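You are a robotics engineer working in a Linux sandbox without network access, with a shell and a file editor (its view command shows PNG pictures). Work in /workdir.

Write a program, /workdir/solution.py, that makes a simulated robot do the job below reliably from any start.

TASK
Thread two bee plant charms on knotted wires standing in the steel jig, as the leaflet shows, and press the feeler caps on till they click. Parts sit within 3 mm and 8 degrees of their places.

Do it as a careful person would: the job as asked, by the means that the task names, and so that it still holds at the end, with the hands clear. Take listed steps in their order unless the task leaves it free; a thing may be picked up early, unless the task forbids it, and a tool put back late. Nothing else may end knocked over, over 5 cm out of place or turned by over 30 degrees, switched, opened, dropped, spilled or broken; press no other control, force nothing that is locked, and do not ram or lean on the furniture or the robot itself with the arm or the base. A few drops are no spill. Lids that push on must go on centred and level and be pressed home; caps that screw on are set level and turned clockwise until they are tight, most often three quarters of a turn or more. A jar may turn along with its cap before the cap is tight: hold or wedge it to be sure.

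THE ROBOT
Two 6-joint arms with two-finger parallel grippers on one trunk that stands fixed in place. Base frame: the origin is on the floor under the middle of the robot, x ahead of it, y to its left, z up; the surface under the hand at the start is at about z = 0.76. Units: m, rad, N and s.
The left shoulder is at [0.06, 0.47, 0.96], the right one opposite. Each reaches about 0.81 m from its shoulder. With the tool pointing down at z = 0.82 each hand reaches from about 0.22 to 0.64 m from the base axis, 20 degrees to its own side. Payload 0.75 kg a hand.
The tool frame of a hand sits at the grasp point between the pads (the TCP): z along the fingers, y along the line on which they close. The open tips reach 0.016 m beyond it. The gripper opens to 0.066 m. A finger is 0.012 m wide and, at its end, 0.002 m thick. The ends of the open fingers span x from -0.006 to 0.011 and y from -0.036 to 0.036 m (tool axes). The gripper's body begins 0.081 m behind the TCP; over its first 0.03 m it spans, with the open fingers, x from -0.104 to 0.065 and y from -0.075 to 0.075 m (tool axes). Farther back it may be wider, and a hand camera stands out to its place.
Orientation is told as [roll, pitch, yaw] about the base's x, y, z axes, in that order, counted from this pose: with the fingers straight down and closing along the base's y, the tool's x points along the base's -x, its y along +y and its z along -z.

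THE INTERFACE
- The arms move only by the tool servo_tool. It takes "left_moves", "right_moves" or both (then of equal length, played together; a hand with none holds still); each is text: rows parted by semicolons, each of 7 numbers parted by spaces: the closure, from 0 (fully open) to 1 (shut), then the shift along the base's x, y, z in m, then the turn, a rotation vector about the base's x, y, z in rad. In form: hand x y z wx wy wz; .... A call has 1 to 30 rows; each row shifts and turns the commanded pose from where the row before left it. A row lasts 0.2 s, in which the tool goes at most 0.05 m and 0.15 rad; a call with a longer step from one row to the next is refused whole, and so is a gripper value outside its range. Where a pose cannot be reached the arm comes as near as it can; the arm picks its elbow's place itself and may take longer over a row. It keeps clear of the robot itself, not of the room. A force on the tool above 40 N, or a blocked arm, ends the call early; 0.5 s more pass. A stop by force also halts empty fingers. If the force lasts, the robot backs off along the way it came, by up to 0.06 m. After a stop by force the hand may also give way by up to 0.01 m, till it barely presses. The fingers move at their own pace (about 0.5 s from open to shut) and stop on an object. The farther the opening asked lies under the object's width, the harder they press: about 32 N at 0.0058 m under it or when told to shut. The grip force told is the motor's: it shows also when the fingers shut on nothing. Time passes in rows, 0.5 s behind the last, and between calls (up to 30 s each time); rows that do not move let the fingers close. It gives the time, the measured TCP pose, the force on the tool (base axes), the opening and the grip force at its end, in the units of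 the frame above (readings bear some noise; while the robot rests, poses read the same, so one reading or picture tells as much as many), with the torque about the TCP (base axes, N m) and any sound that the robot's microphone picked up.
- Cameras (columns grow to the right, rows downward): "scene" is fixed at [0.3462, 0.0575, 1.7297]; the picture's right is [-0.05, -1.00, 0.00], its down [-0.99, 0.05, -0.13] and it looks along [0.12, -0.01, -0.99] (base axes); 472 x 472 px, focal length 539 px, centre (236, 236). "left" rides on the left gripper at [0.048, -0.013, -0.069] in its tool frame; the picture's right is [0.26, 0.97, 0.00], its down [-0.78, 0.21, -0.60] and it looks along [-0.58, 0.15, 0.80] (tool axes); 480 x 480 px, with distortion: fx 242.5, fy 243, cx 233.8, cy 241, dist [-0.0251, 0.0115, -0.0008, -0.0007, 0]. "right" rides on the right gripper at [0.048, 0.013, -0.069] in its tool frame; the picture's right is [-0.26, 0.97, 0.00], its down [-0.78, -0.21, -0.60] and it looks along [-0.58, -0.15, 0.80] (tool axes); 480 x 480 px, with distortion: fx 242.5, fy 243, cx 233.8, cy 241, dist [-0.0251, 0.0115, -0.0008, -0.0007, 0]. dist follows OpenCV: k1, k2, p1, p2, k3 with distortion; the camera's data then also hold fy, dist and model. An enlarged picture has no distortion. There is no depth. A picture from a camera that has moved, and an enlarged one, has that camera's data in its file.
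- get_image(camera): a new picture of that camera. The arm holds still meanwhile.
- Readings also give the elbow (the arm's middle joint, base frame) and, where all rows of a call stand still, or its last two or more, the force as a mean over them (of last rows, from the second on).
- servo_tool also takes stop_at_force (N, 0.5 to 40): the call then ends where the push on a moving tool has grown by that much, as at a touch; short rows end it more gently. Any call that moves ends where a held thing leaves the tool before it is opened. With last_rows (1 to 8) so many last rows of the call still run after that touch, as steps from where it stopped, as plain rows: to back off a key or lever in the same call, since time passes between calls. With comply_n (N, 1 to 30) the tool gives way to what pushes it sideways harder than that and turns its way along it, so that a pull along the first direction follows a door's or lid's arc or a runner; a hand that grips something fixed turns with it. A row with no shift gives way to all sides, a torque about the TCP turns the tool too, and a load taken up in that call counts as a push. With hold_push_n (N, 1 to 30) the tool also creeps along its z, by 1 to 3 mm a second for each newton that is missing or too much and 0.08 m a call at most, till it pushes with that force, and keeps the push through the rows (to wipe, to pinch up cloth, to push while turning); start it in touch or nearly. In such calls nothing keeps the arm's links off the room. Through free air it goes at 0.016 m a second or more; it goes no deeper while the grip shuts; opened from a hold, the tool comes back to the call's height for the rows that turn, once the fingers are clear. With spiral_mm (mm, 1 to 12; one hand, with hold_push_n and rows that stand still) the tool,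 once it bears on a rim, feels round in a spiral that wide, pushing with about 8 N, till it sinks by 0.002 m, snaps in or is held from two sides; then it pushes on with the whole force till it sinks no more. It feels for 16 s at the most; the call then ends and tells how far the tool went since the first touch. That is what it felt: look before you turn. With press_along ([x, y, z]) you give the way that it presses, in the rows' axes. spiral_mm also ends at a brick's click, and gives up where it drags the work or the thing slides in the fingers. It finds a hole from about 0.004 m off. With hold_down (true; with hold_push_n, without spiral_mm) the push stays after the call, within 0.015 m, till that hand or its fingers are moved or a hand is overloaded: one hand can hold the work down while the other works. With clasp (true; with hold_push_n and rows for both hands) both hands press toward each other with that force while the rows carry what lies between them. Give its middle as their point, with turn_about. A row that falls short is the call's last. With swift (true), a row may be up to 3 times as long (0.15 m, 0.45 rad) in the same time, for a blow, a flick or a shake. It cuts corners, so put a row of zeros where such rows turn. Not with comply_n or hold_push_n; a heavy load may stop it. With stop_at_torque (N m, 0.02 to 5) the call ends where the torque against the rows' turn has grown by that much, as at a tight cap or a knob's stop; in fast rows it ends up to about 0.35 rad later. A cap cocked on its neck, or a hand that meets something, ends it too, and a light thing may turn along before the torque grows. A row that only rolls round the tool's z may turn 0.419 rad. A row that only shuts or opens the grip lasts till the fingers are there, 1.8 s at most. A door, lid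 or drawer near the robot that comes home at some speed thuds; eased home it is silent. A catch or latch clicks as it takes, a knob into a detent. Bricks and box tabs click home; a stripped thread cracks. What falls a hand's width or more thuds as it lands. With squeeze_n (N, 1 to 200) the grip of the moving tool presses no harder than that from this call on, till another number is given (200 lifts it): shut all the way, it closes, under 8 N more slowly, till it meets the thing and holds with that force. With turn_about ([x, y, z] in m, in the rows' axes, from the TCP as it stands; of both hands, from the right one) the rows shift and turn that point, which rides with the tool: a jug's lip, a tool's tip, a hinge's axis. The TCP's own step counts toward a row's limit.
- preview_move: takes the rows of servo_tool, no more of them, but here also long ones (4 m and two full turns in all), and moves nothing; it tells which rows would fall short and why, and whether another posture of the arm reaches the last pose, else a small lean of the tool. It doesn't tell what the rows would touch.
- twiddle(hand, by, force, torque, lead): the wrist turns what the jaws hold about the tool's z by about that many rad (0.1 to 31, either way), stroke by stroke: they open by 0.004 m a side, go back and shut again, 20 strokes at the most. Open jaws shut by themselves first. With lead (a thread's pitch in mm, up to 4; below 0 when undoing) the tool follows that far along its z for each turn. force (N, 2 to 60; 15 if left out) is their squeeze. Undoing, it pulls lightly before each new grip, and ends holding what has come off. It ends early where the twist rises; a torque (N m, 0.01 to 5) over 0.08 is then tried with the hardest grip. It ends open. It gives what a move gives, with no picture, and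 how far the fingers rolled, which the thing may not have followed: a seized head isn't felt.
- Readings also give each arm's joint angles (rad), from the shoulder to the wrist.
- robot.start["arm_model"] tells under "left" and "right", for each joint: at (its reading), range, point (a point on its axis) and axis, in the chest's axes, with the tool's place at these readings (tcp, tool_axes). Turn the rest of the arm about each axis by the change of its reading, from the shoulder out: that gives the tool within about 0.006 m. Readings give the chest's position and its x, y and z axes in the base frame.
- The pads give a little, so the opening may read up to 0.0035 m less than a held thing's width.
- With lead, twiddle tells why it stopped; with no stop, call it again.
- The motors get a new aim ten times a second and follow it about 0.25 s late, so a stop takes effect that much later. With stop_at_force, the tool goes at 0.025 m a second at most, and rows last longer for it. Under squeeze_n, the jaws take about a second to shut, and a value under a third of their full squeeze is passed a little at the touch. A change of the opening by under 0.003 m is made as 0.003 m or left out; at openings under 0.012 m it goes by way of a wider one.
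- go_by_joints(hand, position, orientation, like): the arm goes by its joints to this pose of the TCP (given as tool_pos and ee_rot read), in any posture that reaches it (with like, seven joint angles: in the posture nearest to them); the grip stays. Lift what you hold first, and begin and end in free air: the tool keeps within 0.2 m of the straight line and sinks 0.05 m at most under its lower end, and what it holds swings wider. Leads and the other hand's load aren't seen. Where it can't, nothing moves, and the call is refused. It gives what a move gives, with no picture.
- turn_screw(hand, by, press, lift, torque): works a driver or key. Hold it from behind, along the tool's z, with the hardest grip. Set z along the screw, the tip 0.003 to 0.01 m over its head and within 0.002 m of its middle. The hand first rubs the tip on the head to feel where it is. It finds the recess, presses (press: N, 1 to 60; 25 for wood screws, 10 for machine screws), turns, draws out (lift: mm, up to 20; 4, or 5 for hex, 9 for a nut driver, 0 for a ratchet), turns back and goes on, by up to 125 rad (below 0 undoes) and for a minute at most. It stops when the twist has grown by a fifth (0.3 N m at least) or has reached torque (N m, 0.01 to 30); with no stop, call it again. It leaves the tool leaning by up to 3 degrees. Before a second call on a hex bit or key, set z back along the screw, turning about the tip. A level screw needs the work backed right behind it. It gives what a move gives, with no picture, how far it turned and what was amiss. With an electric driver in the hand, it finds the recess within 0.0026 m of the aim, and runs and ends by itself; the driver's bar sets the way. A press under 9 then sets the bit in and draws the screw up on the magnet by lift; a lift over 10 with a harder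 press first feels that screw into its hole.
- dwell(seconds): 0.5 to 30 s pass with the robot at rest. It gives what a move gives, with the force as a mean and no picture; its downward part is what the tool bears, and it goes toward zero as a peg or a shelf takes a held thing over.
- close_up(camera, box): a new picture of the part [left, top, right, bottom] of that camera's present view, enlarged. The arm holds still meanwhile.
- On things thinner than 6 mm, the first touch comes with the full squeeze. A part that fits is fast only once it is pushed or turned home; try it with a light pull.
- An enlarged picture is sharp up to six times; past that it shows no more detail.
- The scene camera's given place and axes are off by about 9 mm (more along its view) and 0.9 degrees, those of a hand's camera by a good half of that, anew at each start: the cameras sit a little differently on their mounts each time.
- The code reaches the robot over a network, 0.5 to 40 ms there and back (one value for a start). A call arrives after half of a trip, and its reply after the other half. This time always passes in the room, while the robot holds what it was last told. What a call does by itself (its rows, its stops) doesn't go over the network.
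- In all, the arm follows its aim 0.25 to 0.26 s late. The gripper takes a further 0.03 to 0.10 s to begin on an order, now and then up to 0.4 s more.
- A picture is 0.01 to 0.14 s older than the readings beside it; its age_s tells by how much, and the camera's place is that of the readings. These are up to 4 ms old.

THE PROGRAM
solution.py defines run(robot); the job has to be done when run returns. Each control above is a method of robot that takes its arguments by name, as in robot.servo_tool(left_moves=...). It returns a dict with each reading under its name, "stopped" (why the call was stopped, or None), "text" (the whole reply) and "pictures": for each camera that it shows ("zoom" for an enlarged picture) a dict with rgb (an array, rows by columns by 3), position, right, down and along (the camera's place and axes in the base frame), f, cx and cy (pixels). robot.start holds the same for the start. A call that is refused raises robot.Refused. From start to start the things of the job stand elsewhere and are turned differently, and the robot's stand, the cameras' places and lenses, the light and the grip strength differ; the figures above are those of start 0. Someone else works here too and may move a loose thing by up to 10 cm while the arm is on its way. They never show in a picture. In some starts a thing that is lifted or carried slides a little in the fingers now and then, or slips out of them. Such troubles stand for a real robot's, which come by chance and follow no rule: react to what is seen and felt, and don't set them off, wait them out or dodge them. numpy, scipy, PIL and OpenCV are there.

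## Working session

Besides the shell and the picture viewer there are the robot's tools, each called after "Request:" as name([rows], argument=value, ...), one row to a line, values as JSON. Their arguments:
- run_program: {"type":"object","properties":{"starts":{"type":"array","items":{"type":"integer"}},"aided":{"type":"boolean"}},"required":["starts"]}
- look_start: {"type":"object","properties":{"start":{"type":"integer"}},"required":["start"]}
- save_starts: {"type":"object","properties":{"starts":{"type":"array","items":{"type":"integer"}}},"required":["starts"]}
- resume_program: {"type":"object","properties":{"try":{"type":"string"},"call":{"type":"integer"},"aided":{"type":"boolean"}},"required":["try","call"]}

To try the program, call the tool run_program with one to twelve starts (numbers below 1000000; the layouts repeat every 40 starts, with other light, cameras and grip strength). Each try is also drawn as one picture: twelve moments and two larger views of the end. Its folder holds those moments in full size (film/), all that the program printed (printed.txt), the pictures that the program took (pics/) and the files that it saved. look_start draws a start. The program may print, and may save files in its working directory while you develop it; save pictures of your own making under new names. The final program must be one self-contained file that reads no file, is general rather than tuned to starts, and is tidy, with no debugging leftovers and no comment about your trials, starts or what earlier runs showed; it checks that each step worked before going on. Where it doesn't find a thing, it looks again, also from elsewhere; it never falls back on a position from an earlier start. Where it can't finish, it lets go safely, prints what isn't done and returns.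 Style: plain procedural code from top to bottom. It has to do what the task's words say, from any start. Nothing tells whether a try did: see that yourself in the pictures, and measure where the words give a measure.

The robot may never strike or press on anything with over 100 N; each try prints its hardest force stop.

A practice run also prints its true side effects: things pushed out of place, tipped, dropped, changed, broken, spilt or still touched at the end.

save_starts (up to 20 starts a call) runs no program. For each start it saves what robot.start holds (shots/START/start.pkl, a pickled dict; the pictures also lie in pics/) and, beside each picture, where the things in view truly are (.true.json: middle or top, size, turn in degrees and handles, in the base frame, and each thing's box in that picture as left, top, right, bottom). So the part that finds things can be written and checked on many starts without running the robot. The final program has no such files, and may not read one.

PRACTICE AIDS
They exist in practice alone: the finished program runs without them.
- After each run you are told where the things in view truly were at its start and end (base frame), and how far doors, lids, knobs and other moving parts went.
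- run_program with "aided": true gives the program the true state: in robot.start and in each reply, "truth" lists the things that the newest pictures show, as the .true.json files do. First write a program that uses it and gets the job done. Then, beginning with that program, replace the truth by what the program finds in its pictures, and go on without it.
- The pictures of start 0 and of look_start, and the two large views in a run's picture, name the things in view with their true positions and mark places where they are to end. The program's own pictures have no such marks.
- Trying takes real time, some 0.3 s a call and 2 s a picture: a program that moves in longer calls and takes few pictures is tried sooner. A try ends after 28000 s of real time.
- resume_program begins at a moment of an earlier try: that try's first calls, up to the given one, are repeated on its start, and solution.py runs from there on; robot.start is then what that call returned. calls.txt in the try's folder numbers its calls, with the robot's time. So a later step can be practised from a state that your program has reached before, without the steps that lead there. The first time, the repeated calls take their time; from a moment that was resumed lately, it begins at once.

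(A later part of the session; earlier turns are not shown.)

```bash
cd /workdir; cat build.sh; wc src/*; cat src/10_base.py src/15_room.py
```

```text
#!/bin/bash
# build.sh exp.py : dev build with hooks ; build.sh : dev build of whole ; build.sh final : stripped
cd /workdir
if [ "$1" = final ]; then cat src/[0-9]*.py | grep -v '#DEV$' > solution.py
elif [ -n "$1" ]; then cat src/[0-9]*.py src/dev_hooks.py "$@" > solution.py
else cat src/[0-9]*.py src/dev_hooks.py src/dev_run.py > solution.py; fi
cat src/[0-9]*.py src/dev_hooks.py > dev/lib.py
python -m py_compile solution.py
  314  1950 14623 src/10_base.py
  155  1200  8704 src/15_room.py
  284  1862 15301 src/20_camera.py
  135  1071  7741 src/25_shapes.py
  235  1811 14099 src/30_fit.py
  169  1208  9606 src/35_survey.py
  180  1569 11637 src/40_grips.py
   31   199  1778 src/dev_hooks.py
 1503 10870 83489 total
"""Threads two bee charms on the wires of the jig and presses their caps on.

Lengths are in mm, angles in rad unless a name or comment says degrees. The world frame
lies on the table under the middle of the pin board: x away from the robot, y along the
board, z up. Poses are 4 x 4 matrices.
"""
import cv2
import numpy as np
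from scipy.spatial import ConvexHull
from scipy.spatial.transform import Rotation

HANDS = ("left", "right")
SIDE = {"left": 1, "right": -1}
OTHER = {"left": "right", "right": "left"}
UP = np.array([0.0, 0.0, 1.0])
RNG = np.random.default_rng(0)

# What is known of the robot and the bench; run() fills it.
STATE = {}
ARM = {}


# ---------------------------------------------------------------- geometry

def unit(v):
    v = np.asarray(v, float)
    return v / (np.linalg.norm(v, axis=-1, keepdims=True) + 1e-12)


def length(v):
    return np.linalg.norm(v, axis=-1)


def frame(rotation=np.eye(3), place=(0, 0, 0)):
    rotation, place = np.asarray(rotation, float), np.asarray(place, float)
    pose = np.zeros(np.broadcast_shapes(rotation.shape[:-2], place.shape[:-1]) + (4, 4))
    pose[..., :3, :3], pose[..., :3, 3], pose[..., 3, 3] = rotation, place, 1
    return pose


def shift(place):
    return frame(np.eye(3), place)


def spin(axis, angle):
    """Turn about the x, y or z axis (0, 1, 2)."""
    angle = np.asarray(angle, float)
    pose = np.tile(np.eye(4), angle.shape + (1, 1))
    a, b = (axis + 1) % 3, (axis + 2) % 3
    pose[..., a, a] = pose[..., b, b] = np.cos(angle)
    pose[..., b, a], pose[..., a, b] = np.sin(angle), -np.sin(angle)
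    return pose


def inverse(pose):
    back = np.swapaxes(pose[..., :3, :3], -1, -2)
    return frame(back, -(back @ pose[..., :3, 3:])[..., 0])


def carry(pose, points):
    """Points given in a pose's frame, in the frame around it."""
    points = np.asarray(points, float)
    if points.ndim == 1:
        return pose[..., :3, :3] @ points + pose[..., :3, 3]
    return points @ np.swapaxes(pose[..., :3, :3], -1, -2) + pose[..., None, :3, 3]


def nudged(pose, twist):
    """The pose turned about its own origin by twist[:3] and shifted by twist[3:]."""
    return frame(Rotation.from_rotvec(twist[:3]).as_matrix() @ pose[:3, :3], pose[:3, 3] + twist[3:])


def twist_between(start, end):
    turn = Rotation.from_matrix(end[:3, :3] @ start[:3, :3].T).as_rotvec()
    return np.r_[turn, end[:3, 3] - start[:3, 3]]


def pointing(place, heading, lean, roll=0):
    """Tool pose with the fingers leaning from straight down toward a heading (degrees)."""
    heading, lean, roll = np.radians(heading), np.radians(lean), np.radians(roll)
    return shift(place) @ spin(2, heading) @ spin(1, np.pi - lean) @ spin(2, roll)


# ---------------------------------------------------------------- kinematics

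SHOULDER = np.array([60.0, 470.0, 960.0])
UPPER_ARM = np.array([59.55, 0.0, 300.0])
FOREARM, WRIST = 300.0, 199.8
# The elbow stays bent and the wrist keeps to one side of its straight position.
JOINT_LOW = np.array([-3.0, -1.7, 0.45, -2.95, 0.3, -2.95])
JOINT_HIGH = np.array([3.0, 1.17, 2.9, 2.95, 2.1, 2.95])
# Half the play of each joint: how far its aim can run ahead before friction lets it follow.
PLAY = np.array([2.4, 14.5, 7.5, 2.8, 3.6, 3.0]) * 1e-3
TREMOR = np.array([0.9, 1.3, 2.2, 1.6, 1.3, 2.0]) * 1e-3  # the scatter of the motors' aims
STIFFNESS = np.array([200.0, 260.0, 280.0, 70.0, 125.0, 70.0]) * 1e3  # N mm for each rad


def links(hand, joints):
    """Poses of the elbow, the wrist and the tool in the robot's base frame, by the drawing."""
    q, side = np.moveaxis(np.asarray(joints, float), -1, 0), SIDE[hand]
    elbow = shift(SHOULDER * [1, side, 1]) @ spin(2, -side * q[0]) @ spin(1, q[1]) @ shift(UPPER_ARM) @ spin(1, q[2])
    wrist = elbow @ shift(FOREARM * UP) @ spin(2, -side * q[3]) @ spin(1, q[4])
    return elbow, wrist, wrist @ spin(2, -side * q[5]) @ shift(WRIST * UP)


def solve_joints(hand, tool):
    """The inverse of links(); NaN where the wrist is out of reach."""
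    side, upper = SIDE[hand], length(UPPER_ARM)
    wrist = carry(tool, -WRIST * UP) - SHOULDER * [1, side, 1]
    heading = np.arctan2(wrist[..., 1], wrist[..., 0])
    cosine = (length(wrist) ** 2 - upper ** 2 - FOREARM ** 2) / (2 * upper * FOREARM)
    bend = np.arccos(np.where(np.abs(cosine) < 1, cosine, np.nan))
    crank = np.arctan2(UPPER_ARM[0], UPPER_ARM[2])
    lift = (np.arctan2(length(wrist[..., :2]), wrist[..., 2]) - crank
            - np.arctan2(FOREARM * np.sin(bend), upper + FOREARM * cosine))
    m = spin(1, -lift - bend - crank) @ spin(2, -heading) @ tool
    return np.stack([-side * heading, lift, bend + crank, -side * np.arctan2(m[..., 1, 2], m[..., 0, 2]),
                     np.arccos(np.clip(m[..., 2, 2], -1, 1)), -side * np.arctan2(m[..., 2, 1], -m[..., 2, 0])], -1)


def jacobian(hand, joints):
    """Turn and shift of the tool (rows) for each joint (columns), in the base frame."""
    tools = links(hand, joints + np.vstack([np.zeros(6), np.eye(6) * 1e-6]))[2]
    return np.array([twist_between(tools[0], moved) for moved in tools[1:]]).T / 1e-6


def tool_pose(hand, joints=None):
    """Where the tool truly is in the world at these joint readings (default: now)."""
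    arm = ARM[hand]
    return arm["base"] @ links(hand, (arm["joints"] if joints is None else joints) + arm["offsets"])[2]


def joints_for(hand, tool):
    """Joint readings that put the tool at a world pose; NaN where there are none in range."""
    joints = solve_joints(hand, inverse(ARM[hand]["base"]) @ tool) - ARM[hand]["offsets"]
    return np.where(((joints > JOINT_LOW) & (joints < JOINT_HIGH)).all(-1, keepdims=True), joints, np.nan)


def sag(hand, joints):
    """How far each joint hangs beyond its aim under the arm's weight, and its play there."""
    wrist = links(hand, joints)[1][..., :2, 3] - SHOULDER[:2] * [1, SIDE[hand]]
    load = length(wrist)[..., None] / 510 * np.eye(6)[1] + (1 - np.eye(6)[1])
    return np.array([0, 19.0, 9.0, 0, 0, 0]) * 1e-3 * load, ARM[hand]["play"] * load


# ---------------------------------------------------------------- moving the arms

def take_readings(reply):
    """Merges the joint and tool readings of a reply, and notes sounds and whether a held part is gone."""
    STATE["reply"] = reply
    STATE["heard"] += str(reply.get("heard", ""))
    for hand in HANDS:
        arm = ARM[hand]
        joints = np.delete(np.array(reply[hand + "_joint angles"], float), 2)
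        read = frame(Rotation.from_euler("xyz", reply[hand + "_ee_rot"]).as_matrix(),
                     np.array(reply[hand + "_tool_pos"]) * 1e3) @ spin(1, np.pi)
        weight = np.repeat([0.53 / 0.8, 0.53e-3 / 0.12], 3)
        rows = np.vstack([jacobian(hand, joints) * weight[:, None], np.eye(6)])
        gap = twist_between(links(hand, joints)[2], read) * weight
        arm["joints"] = joints + np.linalg.lstsq(rows, np.r_[gap, np.zeros(6)], rcond=None)[0]
        arm["opening"] = reply[hand + "_opening"] * 1e3
        if arm["held"] and arm["opening"] < arm["held"]["width"] - 2.5:
            log("LOST", arm["held"]["kind"], arm["opening"])  #DEV
            forget(arm["held"])
            arm["held"] = None


def forget(thing):
    STATE["things"] = [other for other in STATE["things"] if other is not thing]


def settle_aim(hand):
    """After a long move the motors' aims are known only to lie within the joints' play."""
    arm = ARM[hand]
    hang, play = sag(hand, arm["joints"])
    rest = arm["joints"] - hang
    arm["aim"] = rest + np.clip(arm.get("aim", rest) - rest, -play, play)
    arm["unsure"][:, 0, 0], arm["unsure"][:, 0, 1], arm["unsure"][:, 1, 0] = (0.5 * play + 1e-3) ** 2, 0, 0


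def learn_play(hand, moved):
    """A joint that has just moved trails its aim by its play: a Kalman step for the aim and the play."""
    arm = ARM[hand]
    hang, play = sag(hand, arm["joints"])
    slack = arm["aim"] + hang - arm["joints"]
    way = np.where(np.abs(moved) > 1.3e-3, np.sign(moved), np.sign(slack) * (np.abs(slack) > play))
    arm["unsure"][:, 0, 0] += 0.7e-3 ** 2
    for joint in np.flatnonzero(way):
        row = np.array([1, -way[joint] * play[joint] / arm["play"][joint]])
        spread, surprise = arm["unsure"][joint] @ row, way[joint] * play[joint] - slack[joint]
        variance = row @ spread + TREMOR[joint] ** 2
        gain = spread / variance / (1 + (surprise ** 2 / variance / 7) ** 2)
        arm["aim"][joint] += gain[0] * surprise
        arm["play"][joint] = np.clip(arm["play"][joint] + gain[1] * surprise, 0.6 * PLAY[joint], 1.7 * PLAY[joint])
        arm["unsure"][joint] -= np.outer(gain, spread)


def send_rows(hand, twists, **options):
    """Plays up to 30 rows of turns and shifts (base frame). False if the robot stopped them."""
    text = ";".join("%.4f %.6f %.6f %.6f %.6f %.6f %.6f" % (ARM[hand]["closure"], *row[3:] / 1e3, *row[:3]) for row in twists)
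    reply = STATE["robot"].servo_tool(**{hand + "_moves": text}, **options)
    take_readings(reply)
    if reply["stopped"]:
        ARM[hand]["aim"] = ARM[hand]["joints"].copy()
        settle_aim(hand)
    TRACE.append((hand, np.array(twists).sum(0), ARM[hand]["aim"].copy(), ARM[hand]["joints"], reply["clock"], reply["stopped"], np.r_[reply[hand + "_force"], reply[hand + "_torque"]], ARM[hand]["opening"], reply[hand + "_finger_force"]))  #DEV
    note(hand, reply)  #DEV
    return not reply["stopped"]


def send_aims(hand, aims):
    """Takes the motors' aims through these joint angles, one row for each."""
    tools = links(hand, np.vstack([ARM[hand]["aim"], aims]))[2]
    rows = [twist_between(a, b) for a, b in zip(tools, tools[1:])]
    parts = [int(max(length(row[3:]) / 48, length(row[:3]) / 0.145)) + 1 for row in rows]
    ARM[hand]["aim"] = np.array(aims[-1])
    return send_rows(hand, ([row / n for row, n in zip(rows, parts) for _ in range(n)] + [np.zeros(6)])[:30])


def relax(hand):
    """Takes the aims back to where the arm is, so that it no longer presses on anything."""
    rest = ARM[hand]["joints"] - sag(hand, ARM[hand]["joints"])[0]
    send_aims(hand, np.linspace(ARM[hand]["aim"], rest, int(np.abs(rest - ARM[hand]["aim"]).max() / 0.02) + 2)[1:])
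    settle_aim(hand)


def follow(hand, corners, pace=30.0):
    """Runs along straight lines in joint space, aiming past sag and play. Pace is in mm a row."""
    arm, path = ARM[hand], [ARM[hand]["joints"]]
    for corner in corners:
        tools = links(hand, np.linspace(path[-1], corner, 9))[2]
        steps = np.array([twist_between(a, b) for a, b in zip(tools, tools[1:])])
        count = 8 * max(length(steps[:, :3]).max() / 0.1, length(steps[:, 3:]).max() / pace,
                        np.abs(corner - path[-1]).max() / 8 / 0.15)
        path += list(np.linspace(path[-1], corner, int(count) + 2)[1:])
    path = np.array(path)
    hang, play = sag(hand, path[1:])
    aims = path[1:] - hang + play * np.tanh(np.diff(path, axis=0) / 5e-4)
    for first in range(0, len(aims), 24):
        wanted = path[:first + 25][-1]
        done = send_aims(hand, aims[first:first + 24]) and np.abs(arm["joints"] - wanted).max() < 0.06
        if not done and pushed(hand, 7):
            relax(hand)
        settle_aim(hand)
        if not done:
            log("fell short", hand, arm["joints"], wanted, STATE["reply"]["text"][:300])  #DEV
            return False
    return True


def pushed(hand, by=5.0):
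    """Whether the force on the tool is more than the joints' friction explains, which is mostly level."""
    return length(np.multiply(STATE["reply"][hand + "_force"], [0.4, 0.4, 1])) > by


def tip_slopes(hand, tip):
    """Where a tool point is in the world, and how far it goes for each joint's turn."""
    places = carry(tool_pose(hand, ARM[hand]["joints"] + np.vstack([np.zeros(6), np.eye(6) * 1e-6])), tip)
    return places[0], (places[1:] - places[0]) / 1e-6


def step_to(hand, tip, goal, heading):
    """One pure shift of the aim that brings a tool point on along a heading, toward a world goal.

    Turns are taken in coarse jumps, so fine moves only shift. The shift is chosen by trying many
    against the joints' play and the scatter of the motors' aims.
    """
    arm, before = ARM[hand], ARM[hand]["joints"]
    hang, play = sag(hand, before)
    per_shift = arm["base"][:3, :3] @ np.linalg.inv(jacobian(hand, arm["aim"]))[:, 3:].T
    place, per_joint = tip_slopes(hand, tip)
    scatter = RNG.normal(0, 0.5, (12, 1, 3)) @ per_shift + RNG.normal(0, 1, (12, 1, 6)) * np.sqrt(arm["unsure"][:, 0, 0])
    slacks = arm["aim"] + hang - before + np.vstack([scatter, -scatter])
    best, least = goal - place, 0.8 * (goal - place) @ heading
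    for spread, count in ((4.0, 500), (1.5, 200), (0.6, 150), (0.25, 80)):
        shifts = best + np.vstack([np.zeros(3), RNG.normal(0, spread, (count, 3))])
        shifts += np.outer(np.maximum(least - shifts @ heading, 0), heading)
        ahead = slacks + shifts @ per_shift
        miss = (ahead - np.clip(ahead, -play, play)) @ per_joint + place - goal
        cost = (miss ** 2).sum(-1) - 0.5 * miss[..., 2] ** 2 - 0.4 * (miss @ heading) ** 2
        best = shifts[(cost.mean(0) + 0.002 * length(shifts) ** 2).argmin()]
    best = best @ arm["base"][:3, :3]
    aim = solve_joints(hand, shift(best) @ links(hand, arm["aim"])[2])
    if np.isnan(aim).any():
        return False
    arm["aim"], count = aim, int(length(best) / 5) + 1
    done = send_rows(hand, [np.r_[0, 0, 0, best / count]] * count + [np.zeros(6)])
    if not pushed(hand, 4):
        learn_play(hand, arm["joints"] - before)
    return done


def glide(hand, tip, goal, stride=4.0, within=1.0, heading=None):
    """Brings a tool point to a world goal in small steps that never turn back. False if it is held up.

    It comes along the given heading, or else straight from where it is.
    """
    heading = unit(goal - carry(tool_pose(hand), tip) if heading is None else heading)
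    for _ in range(int(length(goal - carry(tool_pose(hand), tip)) / stride) + 14):
        left = (goal - carry(tool_pose(hand), tip)) @ heading
        log("    glide", carry(tool_pose(hand), tip) - goal + left * heading, round(left, 1), STATE["reply"][hand + "_force"])  #DEV
        if left < within:
            return True
        ahead = goal - heading * (left - left / np.ceil(left / stride))
        if not step_to(hand, tip, ahead, heading) or pushed(hand):
            break
    return (goal - carry(tool_pose(hand), tip)) @ heading < within


def set_fingers(hand, opening, squeeze=200):
    ARM[hand]["closure"] = float(np.clip(1 - opening / 66, 0, 1))
    send_rows(hand, [np.zeros(6)] * 2, squeeze_n=squeeze)


# ---------------------------------------------------------------- the hand's shape, obstacles and paths

TIP = 16.3  # the fingers end this far beyond the tool's origin
PAD = np.array([4.0, 0.0, 13.0])  # where they hold small things
BOARD, MAT, MAT_TOP = np.array([85.0, 200.0]), np.array([79.0, 194.0]), 10.1
JIG_MIDDLE, JIG, JIG_TOP = np.array([10.0, 0.0]), np.array([24.0, 55.0]), 38.0
BLOCKS, BLOCK_TOP, DISH = np.array([[54.0, 95.0], [54.0, -95.0]]), 34.0, (160.0, 275.0)
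PEGS = [(x, y * side) for x, y in ((2, 90), (2, 130), (2, 172), (54, 158), (-50, 105), (-50, 155)) for side in (1, -1)]
PARK = (-190, 330, 270)


def finger_section(depth, opening):
    """Limits in x and the inner and outer y of a finger at a depth behind its end."""
    inner, root = opening / 2 + 0.108 * min(depth, 34), max(depth - 34, 0)
    return (max(-0.9 - 0.364 * depth - 0.1 * root, -32), 8.8 + 0.2 * depth + 0.25 * root,
            inner, inner + min(1.45 + 0.34 * depth + 0.45 * root, 28))


def finger_balls(opening):
    """The fingers as balls (x, y, z, radius) in the tool frame, with more margin farther from the tips."""
    balls = []
    for depth in (0.7, 3.5, 7, 11.5, 17, 25, 35, 47, 60, 74):
        low, high, inner, outer = finger_section(depth, opening)
        radius = (outer - inner) / 2
        for x in np.linspace(low + radius, high - radius, 4 if depth < 10 else 3):
            balls += [(x, side * (inner + radius), TIP - depth, radius + 0.06 * depth) for side in (1, -1)]
    return balls


def hand_balls(hand, opening):
    balls = finger_balls(opening) + [(x, y, -88, 27) for x in (-12, 12) for y in (-58, -29, 0, 29, 58)]
    balls += [(*(ARM[hand]["mount"][:3, 3] + [3, 0, -11]), 18), (32, -13 * SIDE[hand], -84, 12)]
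    balls += [(-10, 0, -125, 40), (-10, 0, -160, 40), (0, 0, -200, 42), (-55, 0, -120, 22), (-95, 10, -116, 36), (-95, -10, -116, 36)]
    return np.array(balls, float)


def arm_balls(hand, joints, opening, load=None):
    """Centres in the world and radii of the balls of a hand, its forearm and what it holds."""
    balls = hand_balls(hand, opening)
    balls = balls if load is None else np.vstack([load, balls])
    elbow, wrist, tool = (ARM[hand]["base"] @ link for link in links(hand, joints + ARM[hand]["offsets"]))
    forearm = carry(elbow, np.outer([0, 60, 120, 180, 235], UP))
    return np.concatenate([carry(tool, balls[:, :3]), forearm], -2), np.r_[balls[:, 3], [36.0] * 5]


def boxes(centres, halves=0.0, radii=0.0):
    """Obstacles are rounded boxes: centre, half sizes, radius."""
    centres = np.reshape(centres, (-1, 3))
    return np.hstack([centres, np.broadcast_to(halves, centres.shape), np.broadcast_to(radii, len(centres))[:, None]])


def bench():
    """Table, board, jig, blocks, dish, pegs, the clutter behind and beside them, and the robot's trunk."""
    return np.vstack([
        boxes([0, 0, -50], [1000, 1000, 50]), boxes([0, 0, 0], [*BOARD, MAT_TOP]),
        boxes(STATE["jig"][:3, 3], np.abs(STATE["jig"][:3, :3]) @ [*JIG, JIG_TOP]),
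        boxes([[*block, 0] for block in BLOCKS], [11, 11, BLOCK_TOP]), boxes([*DISH, 0], [36, 36, 5], 22),
        boxes([[*peg, 11] for peg in PEGS], 0, 5), boxes([[*peg, 15] for peg in PEGS], [0, 0, 5], 1),
        boxes([400, 0, 0], [195, 1000, 270]), boxes([[0, 700, 0], [0, -700, 0]], [1000, 310, 110]),
        boxes(carry(ARM["left"]["base"], [0, 0, 700]), [165, 560, 230])])


def obstacles(hand, without=()):
    """Everything that a travelling hand keeps clear of, but for the named things. A part may lie anywhere."""
    other = OTHER[hand]
    centres, radii = arm_balls(other, np.array([ARM[other]["joints"], *ARM[other]["sweep"]]), ARM[other]["opening"])
    stout = (radii > 6) | (np.arange(len(radii)) % 4 == 0)
    found = [bench(), boxes([0, 0, 0], [1000, 1000, 20]), boxes([0, 0, 0], [*BOARD, 30])]
    found += [boxes(balls[stout], 0, radii[stout] + 8) for balls in centres]
    found += [thing_boxes(thing) for thing in STATE["things"] if all(thing is not skip for skip in without)]
    return np.vstack(found)


def gaps(centres, radii, things, far=30.0):
    """Free distance from each ball to the nearest obstacle, up to a distance that counts as far."""
    flat, sizes = np.float32(centres).reshape(-1, 3), np.broadcast_to(radii, centres.shape[:-1]).ravel()
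    order = np.argsort(flat[:, 2] - sizes)
    flat, sizes = flat[order].T.copy(), np.float32(sizes[order])
    low, high = np.minimum.accumulate(flat - sizes, 1) - far, np.maximum.accumulate(flat + sizes, 1) + far
    reach = things[:, 3:6] + things[:, 6:]
    counts = np.searchsorted(flat[2] - sizes, things[:, 2] + reach[:, 2] + far)
    near = (counts > 0) & ((things[:, :3] + reach > low[:, counts - 1].T) & (things[:, :3] - reach < high[:, counts - 1].T)).all(1)
    nearest = far + sizes
    for thing, count in zip(np.float32(things[near]), counts[near]):
        outside = np.abs(flat[:, :count] - thing[:3, None]) - thing[3:6, None]
        distance = np.sqrt((np.maximum(outside, 0) ** 2).sum(0)) + np.minimum(outside.max(0), 0)
        np.minimum(nearest[:count], distance - thing[6], out=nearest[:count])
    found = np.empty_like(nearest)
    found[order] = nearest - sizes
    return found.reshape(centres.shape[:-1])


def clearance(hand, joints, opening, things, load=None, far=15.0):
    """Least free distance of the arm in each posture, also between its wrist box and its own forearm."""
    centres, radii = arm_balls(hand, joints, opening, load)
    own = length(centres[..., -7:-5, None, :] - centres[..., None, -5:, :]).min((-1, -2)) - 62
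    return np.minimum(gaps(centres, radii, things, far).min(-1), np.where(own < 0, own, far))


def free_way(hand, goal, margin, wander):
    """Postures that lead to a goal posture clear of everything, lifting over things if need be; None if none do."""
    arm, held = ARM[hand], ARM[hand]["held"]
    start, things = arm["joints"], obstacles(hand, [held])
    load = None if held is None else load_balls(held["kind"], held["grip"])
    ends = clearance(hand, np.array([start, goal]), arm["opening"], things, load) - 1.5
    if ends[1] < -2:
        log("goal blocked", hand, ends)  #DEV
        return None
    raised = [lift * np.eye(6)[1] for lift in (0, 0.05, 0.12, 0.22, 0.35)]
    ways = [[start - a, goal - b] for a in raised for b in raised if not wander]
    ways.sort(key=lambda way: -way[0][1] - way[1][1])
    for _ in range(150):
        middle = (start + goal) / 2 + RNG.normal(0, [0.25, 0.2, 0.25, 0.4, 0.3, 0.4]) - raised[4]
        ways.append([start - raised[RNG.integers(5)], np.clip(middle, JOINT_LOW, JOINT_HIGH), goal - raised[RNG.integers(5)]])
    for way in ways:
        corners = [start] + way + [goal]
        path = np.vstack([np.linspace(a, b, int(np.abs(b - a) @ [70, 70, 50, 20, 25, 12]) + 2)
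                          for a, b in zip(corners, corners[1:])])
        tips = tool_pose(hand, path)[:, :3, 3]
        needed = np.minimum(ends[0] + 0.15 * length(tips - tips[0]), ends[1] + 0.15 * length(tips - tips[-1]))
        needed = np.minimum(needed, margin)
        if all((clearance(hand, path[first::5], arm["opening"], things, load) >= needed[first::5]).all()
               for first in (0, 2, 4, 1, 3)):
            return [b for a, b in zip(corners, corners[1:]) if np.abs(b - a).max() > 1e-6] or [goal]
    log("no way for", hand, ends)  #DEV
    return None


def travel(hand, goal, margin=12.0):
    """Goes to a posture, by another way if the arm falls short. False if it doesn't get there."""
    for attempt in range(0 if np.isnan(goal).any() else 3):
        corners = free_way(hand, goal, margin, attempt > 0)
        if corners is None or follow(hand, corners):
            return corners is not None
    return False


def park(hand):
    goal = joints_for(hand, pointing(np.multiply(PARK, [1, SIDE[hand], 1]), 0, 0))
    return np.abs(goal - ARM[hand]["joints"]).max() < 0.05 or travel(hand, goal)


def straight(hand, goal, pace=10.0):
    """Takes the tool along a straight line to a pose, or as far along it as the arm reaches."""
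    start = tool_pose(hand)
    twist = twist_between(start, goal)
    count = int(length(twist[3:]) / 15 + length(twist[:3]) / 0.1) + 1
    poses = np.array([nudged(start, twist * share) for share in np.linspace(0, 1, count + 1)[1:]])
    corners = solve_joints(hand, inverse(ARM[hand]["base"]) @ poses) - ARM[hand]["offsets"]
    jumps = np.abs(np.diff(np.vstack([ARM[hand]["joints"], corners]), axis=0)).max(1)
    usable = (jumps < 0.5) & ((corners > JOINT_LOW - 0.08) & (corners < JOINT_HIGH + 0.08)).all(1)
    corners = corners[np.cumsum(~usable) == 0]
    return len(corners) > 0 and follow(hand, corners, pace) and len(corners) == count
```

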